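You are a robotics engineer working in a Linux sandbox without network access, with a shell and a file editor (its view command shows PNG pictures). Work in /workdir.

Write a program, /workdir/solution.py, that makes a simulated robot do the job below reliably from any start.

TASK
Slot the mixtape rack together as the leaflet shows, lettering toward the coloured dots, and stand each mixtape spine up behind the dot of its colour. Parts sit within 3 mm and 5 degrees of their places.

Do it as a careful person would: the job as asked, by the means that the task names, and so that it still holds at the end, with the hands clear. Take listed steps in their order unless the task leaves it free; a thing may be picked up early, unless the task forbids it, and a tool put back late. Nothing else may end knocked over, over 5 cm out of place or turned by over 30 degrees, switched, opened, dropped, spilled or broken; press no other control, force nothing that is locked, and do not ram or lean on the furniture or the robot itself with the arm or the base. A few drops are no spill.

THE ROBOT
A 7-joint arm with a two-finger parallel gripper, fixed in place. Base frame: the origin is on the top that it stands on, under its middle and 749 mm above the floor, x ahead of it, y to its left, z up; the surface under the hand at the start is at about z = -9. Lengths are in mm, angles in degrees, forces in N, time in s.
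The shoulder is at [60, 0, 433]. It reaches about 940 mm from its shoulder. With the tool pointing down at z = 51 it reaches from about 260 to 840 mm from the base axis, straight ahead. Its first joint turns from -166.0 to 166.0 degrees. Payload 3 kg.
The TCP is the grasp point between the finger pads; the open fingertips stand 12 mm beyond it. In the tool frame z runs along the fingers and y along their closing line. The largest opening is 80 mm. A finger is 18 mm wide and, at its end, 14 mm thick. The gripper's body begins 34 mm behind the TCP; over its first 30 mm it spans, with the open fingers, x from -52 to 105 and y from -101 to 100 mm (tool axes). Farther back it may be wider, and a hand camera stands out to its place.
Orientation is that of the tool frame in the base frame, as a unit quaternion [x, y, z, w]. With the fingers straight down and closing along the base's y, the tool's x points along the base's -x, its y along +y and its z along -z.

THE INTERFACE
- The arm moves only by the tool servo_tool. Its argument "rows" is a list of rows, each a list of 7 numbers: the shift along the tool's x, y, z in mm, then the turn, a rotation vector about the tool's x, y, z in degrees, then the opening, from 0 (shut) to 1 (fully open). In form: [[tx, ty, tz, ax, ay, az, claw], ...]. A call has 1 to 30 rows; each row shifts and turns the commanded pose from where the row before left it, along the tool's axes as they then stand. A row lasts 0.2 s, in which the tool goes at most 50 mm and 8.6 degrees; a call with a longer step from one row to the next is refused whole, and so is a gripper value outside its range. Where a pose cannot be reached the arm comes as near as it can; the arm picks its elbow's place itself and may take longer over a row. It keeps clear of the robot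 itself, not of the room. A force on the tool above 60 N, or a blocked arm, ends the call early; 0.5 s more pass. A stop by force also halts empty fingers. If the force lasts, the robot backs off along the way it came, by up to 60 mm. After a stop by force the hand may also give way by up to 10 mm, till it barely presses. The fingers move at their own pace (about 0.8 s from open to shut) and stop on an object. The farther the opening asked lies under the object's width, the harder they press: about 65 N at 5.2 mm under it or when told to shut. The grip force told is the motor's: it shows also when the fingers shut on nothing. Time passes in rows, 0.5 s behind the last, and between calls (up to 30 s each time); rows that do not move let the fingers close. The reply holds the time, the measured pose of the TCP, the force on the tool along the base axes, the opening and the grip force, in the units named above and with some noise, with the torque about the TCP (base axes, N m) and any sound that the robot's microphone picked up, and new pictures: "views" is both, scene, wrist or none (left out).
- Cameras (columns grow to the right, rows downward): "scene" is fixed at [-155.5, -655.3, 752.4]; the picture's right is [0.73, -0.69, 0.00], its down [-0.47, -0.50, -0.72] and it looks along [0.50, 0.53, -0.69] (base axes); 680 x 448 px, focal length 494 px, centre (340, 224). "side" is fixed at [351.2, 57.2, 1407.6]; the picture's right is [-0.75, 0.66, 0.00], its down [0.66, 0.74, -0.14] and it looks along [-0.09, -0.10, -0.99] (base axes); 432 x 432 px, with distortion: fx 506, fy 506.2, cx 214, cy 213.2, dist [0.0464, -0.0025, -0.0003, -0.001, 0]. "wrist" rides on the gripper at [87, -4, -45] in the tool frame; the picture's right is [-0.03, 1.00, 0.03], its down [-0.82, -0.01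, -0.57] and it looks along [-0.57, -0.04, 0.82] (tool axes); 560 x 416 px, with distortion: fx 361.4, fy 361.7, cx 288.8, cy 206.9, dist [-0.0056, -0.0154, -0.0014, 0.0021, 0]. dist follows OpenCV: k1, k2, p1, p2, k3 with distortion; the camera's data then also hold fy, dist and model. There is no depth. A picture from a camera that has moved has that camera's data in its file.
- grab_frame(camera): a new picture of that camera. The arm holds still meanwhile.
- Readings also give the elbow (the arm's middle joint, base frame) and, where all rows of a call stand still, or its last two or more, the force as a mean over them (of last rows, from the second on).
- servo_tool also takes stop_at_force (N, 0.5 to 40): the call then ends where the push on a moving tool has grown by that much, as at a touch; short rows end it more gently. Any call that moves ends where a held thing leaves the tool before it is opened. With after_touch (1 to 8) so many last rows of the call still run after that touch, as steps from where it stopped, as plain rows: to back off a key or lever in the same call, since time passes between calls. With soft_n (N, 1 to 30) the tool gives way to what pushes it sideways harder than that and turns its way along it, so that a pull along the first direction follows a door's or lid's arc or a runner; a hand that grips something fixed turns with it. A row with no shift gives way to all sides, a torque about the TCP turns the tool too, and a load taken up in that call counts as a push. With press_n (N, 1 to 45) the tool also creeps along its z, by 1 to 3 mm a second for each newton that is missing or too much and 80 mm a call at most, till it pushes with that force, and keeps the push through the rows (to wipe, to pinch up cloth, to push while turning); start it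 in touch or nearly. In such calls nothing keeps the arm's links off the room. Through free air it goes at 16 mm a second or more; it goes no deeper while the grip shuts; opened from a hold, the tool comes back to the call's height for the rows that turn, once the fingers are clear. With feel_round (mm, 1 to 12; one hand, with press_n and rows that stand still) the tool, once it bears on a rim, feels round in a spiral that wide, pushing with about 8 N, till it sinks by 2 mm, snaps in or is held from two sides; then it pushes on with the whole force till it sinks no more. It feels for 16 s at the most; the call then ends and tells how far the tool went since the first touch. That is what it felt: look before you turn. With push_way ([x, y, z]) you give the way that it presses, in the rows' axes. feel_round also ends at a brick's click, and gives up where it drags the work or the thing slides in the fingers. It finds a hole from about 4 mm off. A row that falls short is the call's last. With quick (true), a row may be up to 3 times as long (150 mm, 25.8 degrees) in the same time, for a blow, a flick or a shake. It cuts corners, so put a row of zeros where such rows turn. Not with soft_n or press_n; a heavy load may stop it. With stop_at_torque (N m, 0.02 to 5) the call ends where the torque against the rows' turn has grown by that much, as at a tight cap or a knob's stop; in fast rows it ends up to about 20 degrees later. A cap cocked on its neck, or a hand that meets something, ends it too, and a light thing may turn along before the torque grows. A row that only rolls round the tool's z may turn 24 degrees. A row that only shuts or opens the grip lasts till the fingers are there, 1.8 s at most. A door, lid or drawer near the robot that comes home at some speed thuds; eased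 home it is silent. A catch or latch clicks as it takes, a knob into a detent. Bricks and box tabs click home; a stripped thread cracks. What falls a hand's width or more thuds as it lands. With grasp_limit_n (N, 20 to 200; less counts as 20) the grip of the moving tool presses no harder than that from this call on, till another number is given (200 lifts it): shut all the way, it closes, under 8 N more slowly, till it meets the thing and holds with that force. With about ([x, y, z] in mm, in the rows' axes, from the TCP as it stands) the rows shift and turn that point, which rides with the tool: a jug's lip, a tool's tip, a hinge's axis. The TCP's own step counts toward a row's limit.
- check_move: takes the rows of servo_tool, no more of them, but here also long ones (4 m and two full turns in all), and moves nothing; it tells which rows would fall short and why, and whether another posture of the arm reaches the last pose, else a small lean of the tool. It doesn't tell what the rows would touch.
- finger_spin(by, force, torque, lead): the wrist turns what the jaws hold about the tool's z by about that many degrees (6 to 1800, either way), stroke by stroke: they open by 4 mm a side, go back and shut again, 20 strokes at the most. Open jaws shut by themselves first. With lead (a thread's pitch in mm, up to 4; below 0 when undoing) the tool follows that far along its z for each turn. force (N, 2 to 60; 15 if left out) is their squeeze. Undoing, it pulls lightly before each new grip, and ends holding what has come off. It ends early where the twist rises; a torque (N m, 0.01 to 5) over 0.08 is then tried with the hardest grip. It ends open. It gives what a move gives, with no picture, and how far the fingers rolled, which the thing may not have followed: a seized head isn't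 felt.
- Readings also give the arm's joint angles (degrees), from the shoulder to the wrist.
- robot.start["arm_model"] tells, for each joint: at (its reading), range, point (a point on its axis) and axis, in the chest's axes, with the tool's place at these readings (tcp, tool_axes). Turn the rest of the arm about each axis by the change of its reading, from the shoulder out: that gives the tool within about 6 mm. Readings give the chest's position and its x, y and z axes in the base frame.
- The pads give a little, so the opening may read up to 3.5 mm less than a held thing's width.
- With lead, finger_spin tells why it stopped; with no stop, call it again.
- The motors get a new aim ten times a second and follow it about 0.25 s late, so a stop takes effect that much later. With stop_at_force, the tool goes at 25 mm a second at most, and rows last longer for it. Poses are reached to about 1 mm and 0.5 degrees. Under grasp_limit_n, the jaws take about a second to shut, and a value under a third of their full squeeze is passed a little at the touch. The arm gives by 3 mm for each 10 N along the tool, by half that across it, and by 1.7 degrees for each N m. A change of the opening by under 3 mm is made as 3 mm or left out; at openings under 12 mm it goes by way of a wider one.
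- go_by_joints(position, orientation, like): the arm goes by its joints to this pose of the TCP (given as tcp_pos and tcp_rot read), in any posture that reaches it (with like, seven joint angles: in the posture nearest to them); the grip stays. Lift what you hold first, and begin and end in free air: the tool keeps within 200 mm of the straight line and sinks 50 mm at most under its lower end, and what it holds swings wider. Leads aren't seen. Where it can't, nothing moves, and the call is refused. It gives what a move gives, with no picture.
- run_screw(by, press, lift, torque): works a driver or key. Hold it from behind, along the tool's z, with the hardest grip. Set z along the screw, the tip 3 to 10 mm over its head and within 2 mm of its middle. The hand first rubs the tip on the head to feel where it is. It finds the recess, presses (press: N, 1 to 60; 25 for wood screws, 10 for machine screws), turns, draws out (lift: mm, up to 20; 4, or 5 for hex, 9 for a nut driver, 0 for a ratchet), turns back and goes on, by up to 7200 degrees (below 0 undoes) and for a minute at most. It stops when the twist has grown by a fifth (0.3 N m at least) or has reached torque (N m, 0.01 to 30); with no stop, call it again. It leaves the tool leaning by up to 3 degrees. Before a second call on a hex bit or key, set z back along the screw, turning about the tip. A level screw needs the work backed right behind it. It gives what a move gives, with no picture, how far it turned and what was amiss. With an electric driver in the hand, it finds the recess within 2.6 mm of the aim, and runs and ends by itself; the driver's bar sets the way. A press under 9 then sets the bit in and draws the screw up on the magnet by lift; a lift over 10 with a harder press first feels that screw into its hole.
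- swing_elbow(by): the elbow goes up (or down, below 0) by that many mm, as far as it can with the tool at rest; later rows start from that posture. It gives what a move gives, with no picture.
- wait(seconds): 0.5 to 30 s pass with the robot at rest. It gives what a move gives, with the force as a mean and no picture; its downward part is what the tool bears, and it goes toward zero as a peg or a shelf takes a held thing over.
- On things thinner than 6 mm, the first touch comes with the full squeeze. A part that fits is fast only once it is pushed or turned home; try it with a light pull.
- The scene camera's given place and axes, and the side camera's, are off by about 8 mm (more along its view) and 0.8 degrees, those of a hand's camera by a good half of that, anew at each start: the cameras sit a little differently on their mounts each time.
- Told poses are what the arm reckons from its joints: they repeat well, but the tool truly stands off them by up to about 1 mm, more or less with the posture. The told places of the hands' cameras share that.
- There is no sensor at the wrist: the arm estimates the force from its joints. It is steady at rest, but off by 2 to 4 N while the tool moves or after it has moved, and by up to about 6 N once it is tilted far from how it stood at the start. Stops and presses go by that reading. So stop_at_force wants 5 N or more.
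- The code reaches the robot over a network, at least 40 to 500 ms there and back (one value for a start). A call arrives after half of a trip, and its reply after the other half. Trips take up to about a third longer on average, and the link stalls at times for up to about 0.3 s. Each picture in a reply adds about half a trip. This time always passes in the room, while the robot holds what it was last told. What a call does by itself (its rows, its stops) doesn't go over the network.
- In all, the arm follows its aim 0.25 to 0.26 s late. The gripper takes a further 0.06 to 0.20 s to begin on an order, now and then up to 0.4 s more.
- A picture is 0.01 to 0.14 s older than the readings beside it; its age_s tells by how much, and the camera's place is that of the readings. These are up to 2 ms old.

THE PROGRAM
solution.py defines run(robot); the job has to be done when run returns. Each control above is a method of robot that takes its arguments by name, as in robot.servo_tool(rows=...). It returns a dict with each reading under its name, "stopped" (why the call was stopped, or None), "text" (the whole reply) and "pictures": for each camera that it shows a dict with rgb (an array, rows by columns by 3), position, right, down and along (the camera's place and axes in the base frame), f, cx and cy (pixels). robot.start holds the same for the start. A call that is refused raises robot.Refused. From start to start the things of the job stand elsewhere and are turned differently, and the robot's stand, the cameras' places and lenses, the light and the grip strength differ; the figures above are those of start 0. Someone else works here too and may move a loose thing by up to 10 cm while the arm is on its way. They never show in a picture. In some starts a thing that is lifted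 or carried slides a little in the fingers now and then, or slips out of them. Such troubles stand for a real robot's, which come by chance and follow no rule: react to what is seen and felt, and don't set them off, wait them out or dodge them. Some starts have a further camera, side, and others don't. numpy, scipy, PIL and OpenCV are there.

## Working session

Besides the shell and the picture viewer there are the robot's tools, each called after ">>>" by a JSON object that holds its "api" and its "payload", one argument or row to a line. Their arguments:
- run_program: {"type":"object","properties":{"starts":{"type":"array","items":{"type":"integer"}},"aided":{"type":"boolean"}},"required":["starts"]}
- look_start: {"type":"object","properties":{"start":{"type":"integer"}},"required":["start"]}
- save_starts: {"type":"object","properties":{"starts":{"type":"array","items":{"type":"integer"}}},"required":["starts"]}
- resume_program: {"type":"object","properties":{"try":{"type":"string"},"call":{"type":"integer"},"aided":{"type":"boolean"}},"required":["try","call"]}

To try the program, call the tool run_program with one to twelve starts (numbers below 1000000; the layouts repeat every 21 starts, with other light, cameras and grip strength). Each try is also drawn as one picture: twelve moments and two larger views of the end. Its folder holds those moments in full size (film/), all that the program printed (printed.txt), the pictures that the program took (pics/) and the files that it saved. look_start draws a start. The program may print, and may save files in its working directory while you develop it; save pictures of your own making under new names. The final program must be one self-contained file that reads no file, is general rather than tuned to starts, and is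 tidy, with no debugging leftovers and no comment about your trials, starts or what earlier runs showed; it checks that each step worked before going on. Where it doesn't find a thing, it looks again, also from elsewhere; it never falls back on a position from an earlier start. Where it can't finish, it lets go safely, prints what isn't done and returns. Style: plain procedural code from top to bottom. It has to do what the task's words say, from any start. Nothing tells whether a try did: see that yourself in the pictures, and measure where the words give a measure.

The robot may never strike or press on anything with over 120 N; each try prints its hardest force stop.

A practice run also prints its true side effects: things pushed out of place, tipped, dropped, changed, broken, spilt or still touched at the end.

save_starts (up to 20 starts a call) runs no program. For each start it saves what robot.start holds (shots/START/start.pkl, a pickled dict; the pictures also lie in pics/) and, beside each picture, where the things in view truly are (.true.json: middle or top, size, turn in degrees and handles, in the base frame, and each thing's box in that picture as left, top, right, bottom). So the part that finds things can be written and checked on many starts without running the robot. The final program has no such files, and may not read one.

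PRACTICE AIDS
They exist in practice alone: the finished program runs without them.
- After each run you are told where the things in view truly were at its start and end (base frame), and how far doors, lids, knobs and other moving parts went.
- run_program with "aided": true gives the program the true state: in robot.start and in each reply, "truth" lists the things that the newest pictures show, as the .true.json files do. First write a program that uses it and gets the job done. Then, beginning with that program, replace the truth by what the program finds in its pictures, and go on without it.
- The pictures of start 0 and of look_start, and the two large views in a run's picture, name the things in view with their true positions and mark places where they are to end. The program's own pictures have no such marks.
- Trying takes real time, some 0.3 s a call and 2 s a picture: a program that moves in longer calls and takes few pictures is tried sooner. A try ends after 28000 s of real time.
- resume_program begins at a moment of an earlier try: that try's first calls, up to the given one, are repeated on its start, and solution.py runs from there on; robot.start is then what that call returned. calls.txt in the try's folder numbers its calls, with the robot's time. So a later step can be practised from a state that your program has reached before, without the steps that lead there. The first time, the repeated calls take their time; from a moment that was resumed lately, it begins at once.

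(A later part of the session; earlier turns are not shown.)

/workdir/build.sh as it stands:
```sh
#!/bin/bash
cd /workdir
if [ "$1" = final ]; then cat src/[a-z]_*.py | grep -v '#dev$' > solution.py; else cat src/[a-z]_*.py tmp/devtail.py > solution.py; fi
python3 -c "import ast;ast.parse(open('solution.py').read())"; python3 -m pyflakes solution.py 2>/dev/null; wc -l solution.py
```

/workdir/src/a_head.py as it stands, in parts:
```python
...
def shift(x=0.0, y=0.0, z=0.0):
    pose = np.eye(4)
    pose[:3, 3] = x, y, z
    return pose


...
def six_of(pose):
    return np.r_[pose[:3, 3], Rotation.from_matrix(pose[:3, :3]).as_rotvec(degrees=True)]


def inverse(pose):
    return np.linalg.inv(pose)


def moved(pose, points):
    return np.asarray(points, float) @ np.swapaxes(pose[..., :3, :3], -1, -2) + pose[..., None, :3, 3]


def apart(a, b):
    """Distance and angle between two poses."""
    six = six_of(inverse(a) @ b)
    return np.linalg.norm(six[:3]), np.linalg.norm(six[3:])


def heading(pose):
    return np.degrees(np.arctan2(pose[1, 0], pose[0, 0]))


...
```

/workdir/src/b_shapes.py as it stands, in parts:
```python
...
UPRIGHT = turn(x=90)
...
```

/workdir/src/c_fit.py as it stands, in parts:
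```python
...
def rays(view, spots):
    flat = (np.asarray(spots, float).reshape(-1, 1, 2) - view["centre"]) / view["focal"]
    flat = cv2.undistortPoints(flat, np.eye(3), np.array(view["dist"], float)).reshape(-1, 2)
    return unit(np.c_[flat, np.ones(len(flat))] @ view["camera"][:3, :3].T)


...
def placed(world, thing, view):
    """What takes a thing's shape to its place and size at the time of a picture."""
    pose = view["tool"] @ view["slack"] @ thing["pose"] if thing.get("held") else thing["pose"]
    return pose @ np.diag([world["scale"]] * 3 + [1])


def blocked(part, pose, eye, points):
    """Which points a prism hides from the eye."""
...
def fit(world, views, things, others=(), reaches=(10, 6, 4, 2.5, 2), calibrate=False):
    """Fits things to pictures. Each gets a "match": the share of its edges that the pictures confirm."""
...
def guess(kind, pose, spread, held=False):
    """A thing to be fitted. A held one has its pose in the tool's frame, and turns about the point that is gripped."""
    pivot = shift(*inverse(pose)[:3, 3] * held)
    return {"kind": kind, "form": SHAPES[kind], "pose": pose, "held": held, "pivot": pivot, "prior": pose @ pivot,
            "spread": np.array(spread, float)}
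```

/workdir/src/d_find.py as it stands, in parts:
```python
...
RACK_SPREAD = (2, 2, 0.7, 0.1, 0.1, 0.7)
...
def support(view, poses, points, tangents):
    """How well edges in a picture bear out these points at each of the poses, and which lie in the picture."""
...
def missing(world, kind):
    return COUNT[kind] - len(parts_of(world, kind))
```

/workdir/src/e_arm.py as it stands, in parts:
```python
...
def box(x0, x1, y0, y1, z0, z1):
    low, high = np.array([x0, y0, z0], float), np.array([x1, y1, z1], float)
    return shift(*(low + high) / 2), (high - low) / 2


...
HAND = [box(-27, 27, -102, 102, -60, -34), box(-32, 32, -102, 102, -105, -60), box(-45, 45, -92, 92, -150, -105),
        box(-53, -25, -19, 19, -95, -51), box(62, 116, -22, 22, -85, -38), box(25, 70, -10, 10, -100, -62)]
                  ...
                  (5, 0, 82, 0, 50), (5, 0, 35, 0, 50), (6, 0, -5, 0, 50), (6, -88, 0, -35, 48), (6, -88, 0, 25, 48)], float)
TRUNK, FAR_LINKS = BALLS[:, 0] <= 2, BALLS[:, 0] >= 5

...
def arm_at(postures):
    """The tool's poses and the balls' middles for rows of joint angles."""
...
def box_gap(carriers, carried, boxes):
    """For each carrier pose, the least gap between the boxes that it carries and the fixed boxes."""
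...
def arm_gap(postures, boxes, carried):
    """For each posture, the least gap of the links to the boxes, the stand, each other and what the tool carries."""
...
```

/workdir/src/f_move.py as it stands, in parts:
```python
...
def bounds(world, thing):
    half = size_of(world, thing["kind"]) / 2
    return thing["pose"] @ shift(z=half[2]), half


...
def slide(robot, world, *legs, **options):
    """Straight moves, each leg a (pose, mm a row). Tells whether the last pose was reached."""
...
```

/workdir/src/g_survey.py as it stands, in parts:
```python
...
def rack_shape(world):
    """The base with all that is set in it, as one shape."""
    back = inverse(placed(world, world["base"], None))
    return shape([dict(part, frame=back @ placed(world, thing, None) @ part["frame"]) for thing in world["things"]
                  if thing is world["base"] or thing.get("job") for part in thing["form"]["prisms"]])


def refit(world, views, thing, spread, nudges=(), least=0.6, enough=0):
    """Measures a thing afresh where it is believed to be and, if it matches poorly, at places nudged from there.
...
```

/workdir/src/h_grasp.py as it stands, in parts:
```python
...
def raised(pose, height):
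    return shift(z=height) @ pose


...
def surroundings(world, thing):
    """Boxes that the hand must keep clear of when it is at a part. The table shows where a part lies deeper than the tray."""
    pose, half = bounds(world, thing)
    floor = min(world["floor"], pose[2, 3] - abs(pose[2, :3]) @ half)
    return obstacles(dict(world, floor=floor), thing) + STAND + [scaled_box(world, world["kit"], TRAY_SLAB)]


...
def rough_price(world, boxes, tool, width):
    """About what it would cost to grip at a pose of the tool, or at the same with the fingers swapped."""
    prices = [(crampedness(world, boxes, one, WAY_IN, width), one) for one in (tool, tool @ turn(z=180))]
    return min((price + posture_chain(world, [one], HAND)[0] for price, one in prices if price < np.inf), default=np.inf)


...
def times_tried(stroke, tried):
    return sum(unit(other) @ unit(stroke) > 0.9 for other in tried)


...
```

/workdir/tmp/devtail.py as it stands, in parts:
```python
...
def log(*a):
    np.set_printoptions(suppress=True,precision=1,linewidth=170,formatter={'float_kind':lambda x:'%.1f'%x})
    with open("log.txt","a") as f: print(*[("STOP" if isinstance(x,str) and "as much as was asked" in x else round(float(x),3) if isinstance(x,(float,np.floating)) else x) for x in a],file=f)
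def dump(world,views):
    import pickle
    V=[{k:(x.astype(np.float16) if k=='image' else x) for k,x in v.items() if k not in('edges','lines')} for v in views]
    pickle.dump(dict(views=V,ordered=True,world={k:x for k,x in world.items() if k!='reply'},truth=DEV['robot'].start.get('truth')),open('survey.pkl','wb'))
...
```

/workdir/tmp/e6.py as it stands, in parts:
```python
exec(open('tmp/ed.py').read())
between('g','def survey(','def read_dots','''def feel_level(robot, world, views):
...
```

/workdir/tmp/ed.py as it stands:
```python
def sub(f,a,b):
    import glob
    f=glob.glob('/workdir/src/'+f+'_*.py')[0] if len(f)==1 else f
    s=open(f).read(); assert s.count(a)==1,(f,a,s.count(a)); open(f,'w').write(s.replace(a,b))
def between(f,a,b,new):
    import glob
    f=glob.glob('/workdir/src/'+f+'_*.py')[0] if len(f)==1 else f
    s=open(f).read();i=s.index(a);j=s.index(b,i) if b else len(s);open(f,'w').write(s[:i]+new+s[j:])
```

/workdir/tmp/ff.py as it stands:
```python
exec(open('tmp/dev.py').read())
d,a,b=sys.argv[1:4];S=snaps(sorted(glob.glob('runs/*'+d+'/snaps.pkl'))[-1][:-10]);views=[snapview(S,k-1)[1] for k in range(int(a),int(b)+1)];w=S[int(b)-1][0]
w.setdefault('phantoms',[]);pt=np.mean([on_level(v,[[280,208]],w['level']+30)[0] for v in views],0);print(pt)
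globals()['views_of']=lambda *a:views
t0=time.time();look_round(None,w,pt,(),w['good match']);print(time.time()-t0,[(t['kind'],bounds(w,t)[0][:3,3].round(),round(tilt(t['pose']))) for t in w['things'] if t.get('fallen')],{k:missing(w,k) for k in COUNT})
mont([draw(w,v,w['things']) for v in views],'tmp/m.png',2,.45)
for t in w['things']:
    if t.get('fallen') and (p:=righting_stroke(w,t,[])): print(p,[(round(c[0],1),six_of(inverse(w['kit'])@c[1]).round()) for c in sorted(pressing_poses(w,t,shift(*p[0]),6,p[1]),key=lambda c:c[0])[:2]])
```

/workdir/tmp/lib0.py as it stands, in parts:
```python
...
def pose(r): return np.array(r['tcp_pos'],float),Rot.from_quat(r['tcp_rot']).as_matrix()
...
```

```bash
cd /workdir && grep -n '.\{121,\}' src/*.py | grep -v '#dev$' | cut -c5- 
```

```text
c_fit.py:176:                          for p, g in ((in_camera, -by_camera), (in_tool, -by_tool), (own - thing["pivot"][:3, 3], by_own)))
c_fit.py:190:                                + [six_of(inverse(thing["prior"]) @ thing["pose"] @ thing["pivot"]) for thing in things])
d_find.py:113:            seen = ~blocked(form["prisms"][0], placed(world, {"pose": pose}, view), view["camera"][:3, 3], moved(pose, points))
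d_find.py:136:        if likeness > 0.12 and missing(world, part["kind"]) and box_gap([np.eye(4)], [bounds(world, part)], others)[0] > 3:
d_find.py:145:    sights = [rays(view, view["lines"][np.linalg.norm(np.diff(view["lines"], axis=1)[:, 0], axis=1) > 22]).reshape(-1, 2, 3)
d_find.py:162:    known = cKDTree(np.concatenate([moved(placed(world, thing, None), thing["form"]["points"]) for thing in world["things"]]))
d_find.py:163:    merit = (good - 12) / (inside + 10) * np.linalg.norm(spans, axis=1) ** 0.3 * (np.median(known.query(points)[0], 1) > 2.5)
d_find.py:185:            poses += [rolls @ shift(x=x) @ inverse(edge) for x in ((1 - spare / 2, spare / 2 - 1) if abs(spare) > 6 else (0,))]
d_find.py:192:    solid = boxes_of(world, world["base"]) + [scaled_box(world, world["kit"], limits) for limits in (TRAY_SLAB, DIVIDER_HOLDER)]
d_find.py:196:            and not any(apart(pose, other)[0] < 5 and abs(pose[:3, 1] @ other[:3, 1]) > 0.99 for other in world["phantoms"]))
d_find.py:202:    changes = [flip @ shift(y=y) for flip in (np.eye(4), shift(z=height) @ turn(y=180)) for y in (0, -thickness, thickness)]
e_arm.py:14:BALLS = np.array([(1, 0, -75, 0, 58), (1, 0, -25, 0, 60), (1, 0, -30, -70, 60), (1, 0, 0, -120, 60), (1, 0, 0, -170, 60),
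e_arm.py:18:                  (5, 0, 82, 0, 50), (5, 0, 35, 0, 50), (6, 0, -5, 0, 50), (6, -88, 0, -35, 48), (6, -88, 0, 25, 48)], float)
e_arm.py:108:    return (3 * (np.maximum(1 - room / [25, 25, 25, 12, 25, 25, 25], 0) ** 2).sum(1) + 2 * (np.sin(q2) * np.sin(q3)) ** 2
f_move.py:32:    return [box(-9, 9, -width / 2 - 14, width / 2 + 14, -8, 12), box(-11, 11, -width / 2 - 26, width / 2 + 26, -34, -16)]
f_move.py:44:    boxes = [one for thing in world["things"] if thing is not but and not thing["held"] for one in boxes_of(world, thing)]
f_move.py:140:    gaps = np.minimum(box_gap(arm_at(nodes)[0], carried, obstacles(world) + STAND), arm_gap(nodes, obstacles(world), carried))
f_move.py:150:        bad = next(((a, b) for a, b in zip(path, path[1:]) if not way_is_clear(world, nodes[a], nodes[b], height)), None)
g_survey.py:60:    return np.median([np.ptp(np.log(ring_colour(world, views, base, bay, 2) / ring_colour(world, views, base, bay, 7.5)))
g_survey.py:71:    """Copies of the world and the views with base, scale and camera mount fitted, beginning with a guess of the scale."""
g_survey.py:102:    """Touches a rib of the base, which gives its height more surely than the pictures do, and fits the camera to that."""
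g_survey.py:139:    """Takes the dots' colours. In full light two may look alike; they are looked at from all sides, so the hand shades them."""
g_survey.py:171:    form, pivot = rack_shape(world) if whole else thing["form"], guess(thing["kind"], thing["pose"], 0, thing["held"])["pivot"]
g_survey.py:174:        trial = dict(guess(thing["kind"], thing["pose"] @ pivot @ nudge @ inverse(pivot), spread, thing["held"]), form=form)
g_survey.py:175:        fit(world, [dict(view) for view in views], [trial], others, (12, 8, 5, 3, 2) if thing["held"] else (7, 4, 3, 2, 2))
g_survey.py:179:        if trial["shown"] < 2 or (trial is best and trial["match"] > 0.87 and (thing["held"] or np.allclose(nudge, np.eye(4)))):
g_survey.py:197:    points, tangents = moved(placed(world, base, None), form["points"][::16]), form["tangents"][::16] @ base["pose"][:3, :3].T
g_survey.py:199:    shifts = np.array([shift(x, y) for x, y in itertools.product(range(-114, 115, 3), repeat=2) if np.hypot(x, y) < 115])
g_survey.py:203:        likeness = sum(support(view, changes, points[some], tangents[some])[0].sum(1) for view, some in zip(views, seen))
g_survey.py:206:    if not (refit(world, views, base, RACK_SPREAD, nudges, 0.5) or refit(world, views, base, RACK_SPREAD, (), 0.35, 900)):
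g_survey.py:280:    """How much writing the pictures show on one face of the sign or on a mixtape's label; None if they don't show it."""
g_survey.py:283:    facing = [view for view in views if unit(view["camera"][:3, 3] - points.mean(0)) @ part["pose"][:3, 1] * side > 0.12]
h_grasp.py:9:        (-165, 165, 405, 412, 0, 3), (-165, 165, -412, -405, 0, 3), (158, 165, -412, 412, 0, 3), (-165, -158, -412, 412, 0, 3)]
h_grasp.py:38:    """Boxes that the hand must keep clear of when it is at a part. The table shows where a part lies deeper than the tray."""
h_grasp.py:45:    """How much wider than a part the fingers open round it: at most so far that they stand half way to its neighbours."""
h_grasp.py:47:    return next((room for room in (15, 11, 8, 5.5, 4.5) if box_gap([tool], fingers(width + 2 * room)[:1], boxes)[0] > -1), 3.5)
h_grasp.py:65:            price += 6 + 40 * (abs(thing["pose"][2, 0]) > 0.9) + rough_price(world, surroundings(world, thing), tool, thickness)
h_grasp.py:92:    for offset, flip, pitch, lean in itertools.product(range(-most, most + 1, step), (0, 180), range(-50, 51, 10), leans):
h_grasp.py:114:    sides = [(shift(z=height), thickness, (17, 10), steps * (length / 2 - 15 - 15 * (thing["kind"] == "divider")), leans),
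h_grasp.py:119:        sides.append((shift(0, -side * thickness / 2, height - span / 2) @ turn(x=90 * side), span, depths, offsets, leans[:3]))
h_grasp.py:124:    """Grips on a part that lies anyhow. With a lean, the part swings into line with the fingers as they shut and lift."""
h_grasp.py:133:                price = (offset / 35) ** 2 + (slant / 35) ** 2 + abs(lean) * (0.2 + abs(pitch) / 200) + 2 * depths.index(depth) ** 2
h_grasp.py:158:    return min((price + posture_chain(world, [one], HAND)[0] for price, one in prices if price < np.inf), default=np.inf)
h_grasp.py:203:    if thing["kind"] != "tape" or abs(pose[2, 0]) > 0.2 or not 0.24 < abs(pose[2, 1]) < 0.65 or times_tried(back, tried):
h_grasp.py:219:    angles = heading(world["kit"]) + np.arange(0, 360, 15) if flat else heading(pose) + np.array([0, 4, -4, 180, 184, 176])
i_work.py:34:    """The ways to set the fingertips on a spot with room for a stroke from there, as (price, tool's pose, posture over it)."""
i_work.py:36:    way, boxes, choices = np.array(stroke + [shift(z=height) for height in (25, 50, 75)]), surroundings(world, thing), []
i_work.py:39:        gap = min(box_gap(way @ tool, HAND, boxes + [bounds(world, thing)]).min(), box_gap(way @ tool, fingers(0), boxes).min() + 10)
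i_work.py:59:    """Presses with the fingertips on a spot whose height is known to within `doubt`. Returns how much higher it is felt."""
i_work.py:159:    part.update(held=True, job=None, pose=pose_of(six_of(inverse(world["tool"]) @ tool) * [1, 0, 1, 0, 1, 0]) @ inverse(hold))
i_work.py:181:        refit(world, [view], part, (1.5, 1.5, 0.5, 0.5, 0.2, 1.5), [UPRIGHT @ slip @ inverse(UPRIGHT) for slip in SLIDES])
i_work.py:220:    """Carries the held part over its seat, and follows a rack that has been moved. Returns the tool's pose at the seat."""
i_work.py:236:        slide(robot, world, (raised(clear_of_sign, top), 3), (raised(clear_of_sign, STAGES[kind][0]), 5), stop_at_force=9)
i_work.py:473:        slide(robot, world, *[(tool, 2) for tool in tools if tool[2, 3] < world["tool"][2, 3]], (tools[-1], 2), stop_at_force=8)
i_work.py:511:    return [job for job in jobs if not any(part.get("job") is job and sits_right(world, part) for part in world["things"])]
i_work.py:538:    jobs = [{"kind": kind, "name": name, "at": at, "failed grips": [], "failed strokes": []} for kind, name, at in places]
```

```bash
cd /workdir && python3 -c "import black" ; python3 -c "import autopep8"; python3 -c "import yapf"; python3 -c "import pycodestyle"; python3 -c "import pyflakes"; df -h /workdir | tail -1; du -sh runs
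```

```text
/dev/vda        252G  9.1G   73G  12% /
7.5G	runsTraceback (most recent call last):
  File "<string>", line 1, in <module>
    import black
ModuleNotFoundError: No module named 'black'
Traceback (most recent call last):
  File "<string>", line 1, in <module>
    import autopep8
ModuleNotFoundError: No module named 'autopep8'
Traceback (most recent call last):
  File "<string>", line 1, in <module>
    import yapf
ModuleNotFoundError: No module named 'yapf'
Traceback (most recent call last):
  File "<string>", line 1, in <module>
    import pycodestyle
ModuleNotFoundError: No module named 'pycodestyle'
Traceback (most recent call last):
  File "<string>", line 1, in <module>
    import pyflakes
ModuleNotFoundError: No module named 'pyflakes'
```

```bash
cd /workdir && cat src/[a-z]_*.py > tmp/before.py && cat > tmp/wrap.py <<'EOF'
exec(open('tmp/ed.py').read())
import glob
def brk(f,start,at):
    """break the line that contains start before `at`, aligned with the innermost open bracket"""
    p=glob.glob('/workdir/src/'+f+'_*.py')[0];L=open(p).read().split('\n')
    k=[i for i,l in enumerate(L) if start in l and len(l)>120 and not l.endswith('#dev')];assert len(k)==1,(start,k)
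    k=k[0];l=L[k];j=l.rindex(at);st=[]
    for i,c in enumerate(l[:j]):
        if c in '([{': st.append(i)
        elif c in ')]}' and st: st.pop()
    col=st[-1]+1 if st else len(l)-len(l.lstrip())
    L[k:k+1]=[l[:j].rstrip(),' '*col+l[j:]];open(p,'w').write('\n'.join(L))
brk('c','for p, g in ((in_camera','(own - thing')
brk('c','+ [six_of(inverse(thing["prior"])','for thing in')
brk('d','seen = ~blocked(form','moved(pose, points)')
brk('d','known = cKDTree','for thing in')
brk('d','poses += [rolls','for x in')
brk('d','solid = boxes_of','for limits')
brk('d','and not any(apart(pose, other)','for other')
brk('d','changes = [flip @','for y in')
brk('e','return (3 * (np.maximum(1 - room','+ 2 * (np.sin')
brk('f','return [box(-9, 9','box(-11')
brk('f','boxes = [one for thing','for one in')
brk('f','gaps = np.minimum(box_gap(arm_at(nodes)','arm_gap(nodes')
brk('f','bad = next(','if not way')
brk('g','return np.median([np.ptp(np.log(ring_colour','/ ring_colour')
brk('g','trial = dict(guess(','form=form')
brk('g','fit(world, [dict(view) for view in views], [trial]','(12, 8')
brk('g','shifts = np.array([shift(x, y)','if np.hypot')
brk('g','likeness = sum(support(view, changes','for view, some')
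brk('g','if not (refit(world, views, base, RACK_SPREAD, nudges','or refit')
brk('g','facing = [view for view','if unit')
brk('h','return next((room for room','if box_gap')
brk('h','sides.append((shift(0, -side','span, depths')
brk('h','return min((price + posture_chain','default=')
brk('h','for offset, flip, pitch, lean in itertools','range(-50')
brk('i','gap = min(box_gap(way @ tool, HAND','box_gap(way @ tool, fingers')
brk('i','part.update(held=True, job=None','pose=pose_of')
brk('i','(1.5, 1.5, 0.5, 0.5, 0.2, 1.5)','[UPRIGHT @')
brk('i','slide(robot, world, (raised(clear_of_sign, top)','stop_at_force')
brk('i','slide(robot, world, *[(tool, 2) for tool','stop_at_force')
brk('i','return [job for job in jobs if not any','if not any')
brk('i','jobs = [{"kind": kind','for kind, name')
EOF
python3 tmp/wrap.py && cat src/[a-z]_*.py > tmp/after.py && python3 -c "
import ast
print(ast.dump(ast.parse(open('tmp/before.py').read()))==ast.dump(ast.parse(open('tmp/after.py').read())))"
cat > tmp/e1.py <<'EOF'
exec(open('tmp/ed.py').read())
sub('d','''        if likeness > 0.12 and missing(world, part["kind"]) and box_gap([np.eye(4)], [bounds(world, part)], others)[0] > 3:
''','''        wanted = likeness > 0.12 and missing(world, part["kind"])
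        if wanted and box_gap([np.eye(4)], [bounds(world, part)], others)[0] > 3:
''')
sub('d','''    sights = [rays(view, view["lines"][np.linalg.norm(np.diff(view["lines"], axis=1)[:, 0], axis=1) > 22]).reshape(-1, 2, 3)
              for view in views]
''','''    lines = [view["lines"][np.linalg.norm(np.diff(view["lines"], axis=1)[:, 0], axis=1) > 22] for view in views]
    sights = [rays(view, some).reshape(-1, 2, 3) for view, some in zip(views, lines)]
''')
sub('d','''    merit = (good - 12) / (inside + 10) * np.linalg.norm(spans, axis=1) ** 0.3 * (np.median(known.query(points)[0], 1) > 2.5)
''','''    unknown = np.median(known.query(points)[0], 1) > 2.5
    merit = (good - 12) / (inside + 10) * np.linalg.norm(spans, axis=1) ** 0.3 * unknown
''')
between('e','BALLS = np.array','TRUNK, FAR','''BALLS = np.array([(1, 0, -75, 0, 58), (1, 0, -25, 0, 60), (1, 0, -30, -70, 60), (1, 0, 0, -120, 60),
                  (1, 0, 0, -170, 60), (2, 0, 25, 0, 60), (2, 0, 75, 0, 58), (2, 0, 30, 70, 60),
                  (2, 0, 0, 120, 58), (2, 0, 0, 170, 58), (3, 0, 0, 230, 58), (3, 82, 55, 316, 56),
                  (4, 0, -55, 0, 56), (4, -80, 0, 80, 58), (5, 0, 0, -230, 56), (5, 0, 45, -170, 48),
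                  (5, 0, 85, -110, 36), (5, 0, 90, -55, 38), (5, 0, 82, 0, 50), (5, 0, 35, 0, 50),
                  (6, 0, -5, 0, 50), (6, -88, 0, -35, 48), (6, -88, 0, 25, 48)], float)
''')
between('e','    return (3 * (np.maximum(1 - room',None,'''    return (3 * (np.maximum(1 - room / [25, 25, 25, 12, 25, 25, 25], 0) ** 2).sum(1)
            + 2 * (np.sin(q2) * np.sin(q3)) ** 2 + (postures[:, 2] / 110) ** 2 + (postures[:, 4] / 110) ** 2
            + 6 * (abs(postures[:, 4]) > 90))


''')
sub('g','"""Copies of the world and the views with base, scale and camera mount fitted, beginning with a guess of the scale."""','"""Copies of the world and the views with base, scale and camera mount fitted, from a guess of the scale."""')
sub('g','"""Touches a rib of the base, which gives its height more surely than the pictures do, and fits the camera to that."""','"""Touches a rib of the base, which gives its height more surely than pictures do, and fits the camera to that."""')
sub('g','''"""Takes the dots' colours. In full light two may look alike; they are looked at from all sides, so the hand shades them."""''','''"""Takes the dots' colours. Two that look alike in full light are looked at closely, till the hand shades them."""''')
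sub('g','''    form, pivot = rack_shape(world) if whole else thing["form"], guess(thing["kind"], thing["pose"], 0, thing["held"])["pivot"]
''','''    form = rack_shape(world) if whole else thing["form"]
    pivot = guess(thing["kind"], thing["pose"], 0, thing["held"])["pivot"]
''')
sub('g','''        if trial["shown"] < 2 or (trial is best and trial["match"] > 0.87 and (thing["held"] or np.allclose(nudge, np.eye(4)))):
''','''        sure = trial is best and trial["match"] > 0.87 and (thing["held"] or np.allclose(nudge, np.eye(4)))
        if sure or trial["shown"] < 2:
''')
sub('g','''    points, tangents = moved(placed(world, base, None), form["points"][::16]), form["tangents"][::16] @ base["pose"][:3, :3].T
''','''    points = moved(placed(world, base, None), form["points"][::16])
    tangents = form["tangents"][::16] @ base["pose"][:3, :3].T
''')
sub('g','''"""How much writing the pictures show on one face of the sign or on a mixtape's label; None if they don't show it."""''','''"""How much writing the pictures show on a face of the sign or on a mixtape's label; None if it is out of sight."""''')
sub('h','''(-165, 165, 405, 412, 0, 3), (-165, 165, -412, -405, 0, 3), (158, 165''','''(-165, 165, 405, 412, 0, 3), (-165, 165, -412, -405, 0, 3),
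        (158, 165''')
sub('h','"""Boxes that the hand must keep clear of when it is at a part. The table shows where a part lies deeper than the tray."""','"""Boxes that the hand must keep clear of when it is at a part, which may lie on the table beside the tray."""')
sub('h','"""How much wider than a part the fingers open round it: at most so far that they stand half way to its neighbours."""','"""How much wider than a part the fingers open round it: at most till they stand half way to its neighbours."""')
sub('h','''            price += 6 + 40 * (abs(thing["pose"][2, 0]) > 0.9) + rough_price(world, surroundings(world, thing), tool, thickness)
''','''            price += 6 + 40 * (abs(thing["pose"][2, 0]) > 0.9)
            price += rough_price(world, surroundings(world, thing), tool, thickness)
''')
sub('h','''    sides = [(shift(z=height), thickness, (17, 10), steps * (length / 2 - 15 - 15 * (thing["kind"] == "divider")), leans),
''','''    most = length / 2 - 15 - 15 * (thing["kind"] == "divider")
    sides = [(shift(z=height), thickness, (17, 10), steps * most, leans),
''')
sub('h','"""Grips on a part that lies anyhow. With a lean, the part swings into line with the fingers as they shut and lift."""','"""Grips on a part that lies anyhow. With a lean, it swings into line with the fingers as they shut and lift."""')
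sub('h','''                price = (offset / 35) ** 2 + (slant / 35) ** 2 + abs(lean) * (0.2 + abs(pitch) / 200) + 2 * depths.index(depth) ** 2
''','''                price = ((offset / 35) ** 2 + (slant / 35) ** 2 + abs(lean) * (0.2 + abs(pitch) / 200)
                         + 2 * depths.index(depth) ** 2)
''')
sub('h','''    if thing["kind"] != "tape" or abs(pose[2, 0]) > 0.2 or not 0.24 < abs(pose[2, 1]) < 0.65 or times_tried(back, tried):
''','''    leaning = abs(pose[2, 0]) <= 0.2 and 0.24 < abs(pose[2, 1]) < 0.65
    if thing["kind"] != "tape" or not leaning or times_tried(back, tried):
''')
sub('h','''    angles = heading(world["kit"]) + np.arange(0, 360, 15) if flat else heading(pose) + np.array([0, 4, -4, 180, 184, 176])
''','''    lengthwise = heading(pose) + np.array([0, 4, -4, 180, 184, 176])
    angles = heading(world["kit"]) + np.arange(0, 360, 15) if flat else lengthwise
''')
sub('i','''"""The ways to set the fingertips on a spot with room for a stroke from there, as (price, tool's pose, posture over it)."""''','''"""The ways to set the fingertips on a spot with room for a stroke, as (price, tool's pose, posture over it)."""''')
sub('i','''    way, boxes, choices = np.array(stroke + [shift(z=height) for height in (25, 50, 75)]), surroundings(world, thing), []
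''','''    way = np.array(stroke + [shift(z=height) for height in (25, 50, 75)])
    boxes, choices = surroundings(world, thing), []
''')
sub('i','"""Presses with the fingertips on a spot whose height is known to within `doubt`. Returns how much higher it is felt."""','"""Presses the fingertips on a spot whose height is known to within `doubt`. Returns how much higher it is felt."""')
sub('i','''"""Carries the held part over its seat, and follows a rack that has been moved. Returns the tool's pose at the seat."""''','''"""Carries the held part over its seat, also if the rack has been moved. Returns the tool's pose at the seat."""''')
EOF
python3 tmp/e1.py;  grep -n '.\{121,\}' src/*.py | grep -v '#dev$' | cut -c5-; diff tmp/before.py <(cat src/[a-z]_*.py) | grep '^>' | head -70
```

```text
True
>                           for p, g in ((in_camera, -by_camera), (in_tool, -by_tool),
>                                        (own - thing["pivot"][:3, 3], by_own)))
>                                 + [six_of(inverse(thing["prior"]) @ thing["pose"] @ thing["pivot"])
>                                    for thing in things])
>             seen = ~blocked(form["prisms"][0], placed(world, {"pose": pose}, view), view["camera"][:3, 3],
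>                             moved(pose, points))
>         wanted = likeness > 0.12 and missing(world, part["kind"])
>         if wanted and box_gap([np.eye(4)], [bounds(world, part)], others)[0] > 3:
>     lines = [view["lines"][np.linalg.norm(np.diff(view["lines"], axis=1)[:, 0], axis=1) > 22] for view in views]
>     sights = [rays(view, some).reshape(-1, 2, 3) for view, some in zip(views, lines)]
>     known = cKDTree(np.concatenate([moved(placed(world, thing, None), thing["form"]["points"])
>                                     for thing in world["things"]]))
>     unknown = np.median(known.query(points)[0], 1) > 2.5
>     merit = (good - 12) / (inside + 10) * np.linalg.norm(spans, axis=1) ** 0.3 * unknown
>             poses += [rolls @ shift(x=x) @ inverse(edge)
>                       for x in ((1 - spare / 2, spare / 2 - 1) if abs(spare) > 6 else (0,))]
>     solid = boxes_of(world, world["base"]) + [scaled_box(world, world["kit"], limits)
>                                               for limits in (TRAY_SLAB, DIVIDER_HOLDER)]
>             and not any(apart(pose, other)[0] < 5 and abs(pose[:3, 1] @ other[:3, 1]) > 0.99
>                         for other in world["phantoms"]))
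>     changes = [flip @ shift(y=y) for flip in (np.eye(4), shift(z=height) @ turn(y=180))
>                for y in (0, -thickness, thickness)]
> BALLS = np.array([(1, 0, -75, 0, 58), (1, 0, -25, 0, 60), (1, 0, -30, -70, 60), (1, 0, 0, -120, 60),
>                   (1, 0, 0, -170, 60), (2, 0, 25, 0, 60), (2, 0, 75, 0, 58), (2, 0, 30, 70, 60),
>                   (2, 0, 0, 120, 58), (2, 0, 0, 170, 58), (3, 0, 0, 230, 58), (3, 82, 55, 316, 56),
>                   (4, 0, -55, 0, 56), (4, -80, 0, 80, 58), (5, 0, 0, -230, 56), (5, 0, 45, -170, 48),
>                   (5, 0, 85, -110, 36), (5, 0, 90, -55, 38), (5, 0, 82, 0, 50), (5, 0, 35, 0, 50),
>                   (6, 0, -5, 0, 50), (6, -88, 0, -35, 48), (6, -88, 0, 25, 48)], float)
>     return (3 * (np.maximum(1 - room / [25, 25, 25, 12, 25, 25, 25], 0) ** 2).sum(1)
>             + 2 * (np.sin(q2) * np.sin(q3)) ** 2 + (postures[:, 2] / 110) ** 2 + (postures[:, 4] / 110) ** 2
>             + 6 * (abs(postures[:, 4]) > 90))
>     return [box(-9, 9, -width / 2 - 14, width / 2 + 14, -8, 12),
>             box(-11, 11, -width / 2 - 26, width / 2 + 26, -34, -16)]
>     boxes = [one for thing in world["things"] if thing is not but and not thing["held"]
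>              for one in boxes_of(world, thing)]
>     gaps = np.minimum(box_gap(arm_at(nodes)[0], carried, obstacles(world) + STAND),
>                       arm_gap(nodes, obstacles(world), carried))
>         bad = next(((a, b) for a, b in zip(path, path[1:])
>                     if not way_is_clear(world, nodes[a], nodes[b], height)), None)
>     return np.median([np.ptp(np.log(ring_colour(world, views, base, bay, 2)
>                                     / ring_colour(world, views, base, bay, 7.5)))
>     """Copies of the world and the views with base, scale and camera mount fitted, from a guess of the scale."""
>     """Touches a rib of the base, which gives its height more surely than pictures do, and fits the camera to that."""
>     """Takes the dots' colours. Two that look alike in full light are looked at closely, till the hand shades them."""
>     form = rack_shape(world) if whole else thing["form"]
>     pivot = guess(thing["kind"], thing["pose"], 0, thing["held"])["pivot"]
>         trial = dict(guess(thing["kind"], thing["pose"] @ pivot @ nudge @ inverse(pivot), spread, thing["held"]),
>                      form=form)
>         fit(world, [dict(view) for view in views], [trial], others,
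>             (12, 8, 5, 3, 2) if thing["held"] else (7, 4, 3, 2, 2))
>         sure = trial is best and trial["match"] > 0.87 and (thing["held"] or np.allclose(nudge, np.eye(4)))
>         if sure or trial["shown"] < 2:
>     points = moved(placed(world, base, None), form["points"][::16])
>     tangents = form["tangents"][::16] @ base["pose"][:3, :3].T
>     shifts = np.array([shift(x, y) for x, y in itertools.product(range(-114, 115, 3), repeat=2)
>                        if np.hypot(x, y) < 115])
>         likeness = sum(support(view, changes, points[some], tangents[some])[0].sum(1)
>                        for view, some in zip(views, seen))
>     if not (refit(world, views, base, RACK_SPREAD, nudges, 0.5)
>             or refit(world, views, base, RACK_SPREAD, (), 0.35, 900)):
>     """How much writing the pictures show on a face of the sign or on a mixtape's label; None if it is out of sight."""
>     facing = [view for view in views
>               if unit(view["camera"][:3, 3] - points.mean(0)) @ part["pose"][:3, 1] * side > 0.12]
>         (-165, 165, 405, 412, 0, 3), (-165, 165, -412, -405, 0, 3),
>         (158, 165, -412, 412, 0, 3), (-165, -158, -412, 412, 0, 3)]
>     """Boxes that the hand must keep clear of when it is at a part, which may lie on the table beside the tray."""
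>     """How much wider than a part the fingers open round it: at most till they stand half way to its neighbours."""
>     return next((room for room in (15, 11, 8, 5.5, 4.5)
>                  if box_gap([tool], fingers(width + 2 * room)[:1], boxes)[0] > -1), 3.5)
>             price += 6 + 40 * (abs(thing["pose"][2, 0]) > 0.9)
```

```bash
cd /workdir && sed -i "s/^DROPS=.*/DROPS={};STOP=''/" tmp/devtail.py && ./build.sh && python3 tmp/ff.py start118 29 32 2>&1 | tail -2
```

```text
2111 solution.py
[531.54  73.65  37.27]
44.90180516242981 [('sign', array([531.,  74.,  99.]), 0)] {'divider': 0, 'sign': 0, 'rail': 0, 'tape': 0}
```

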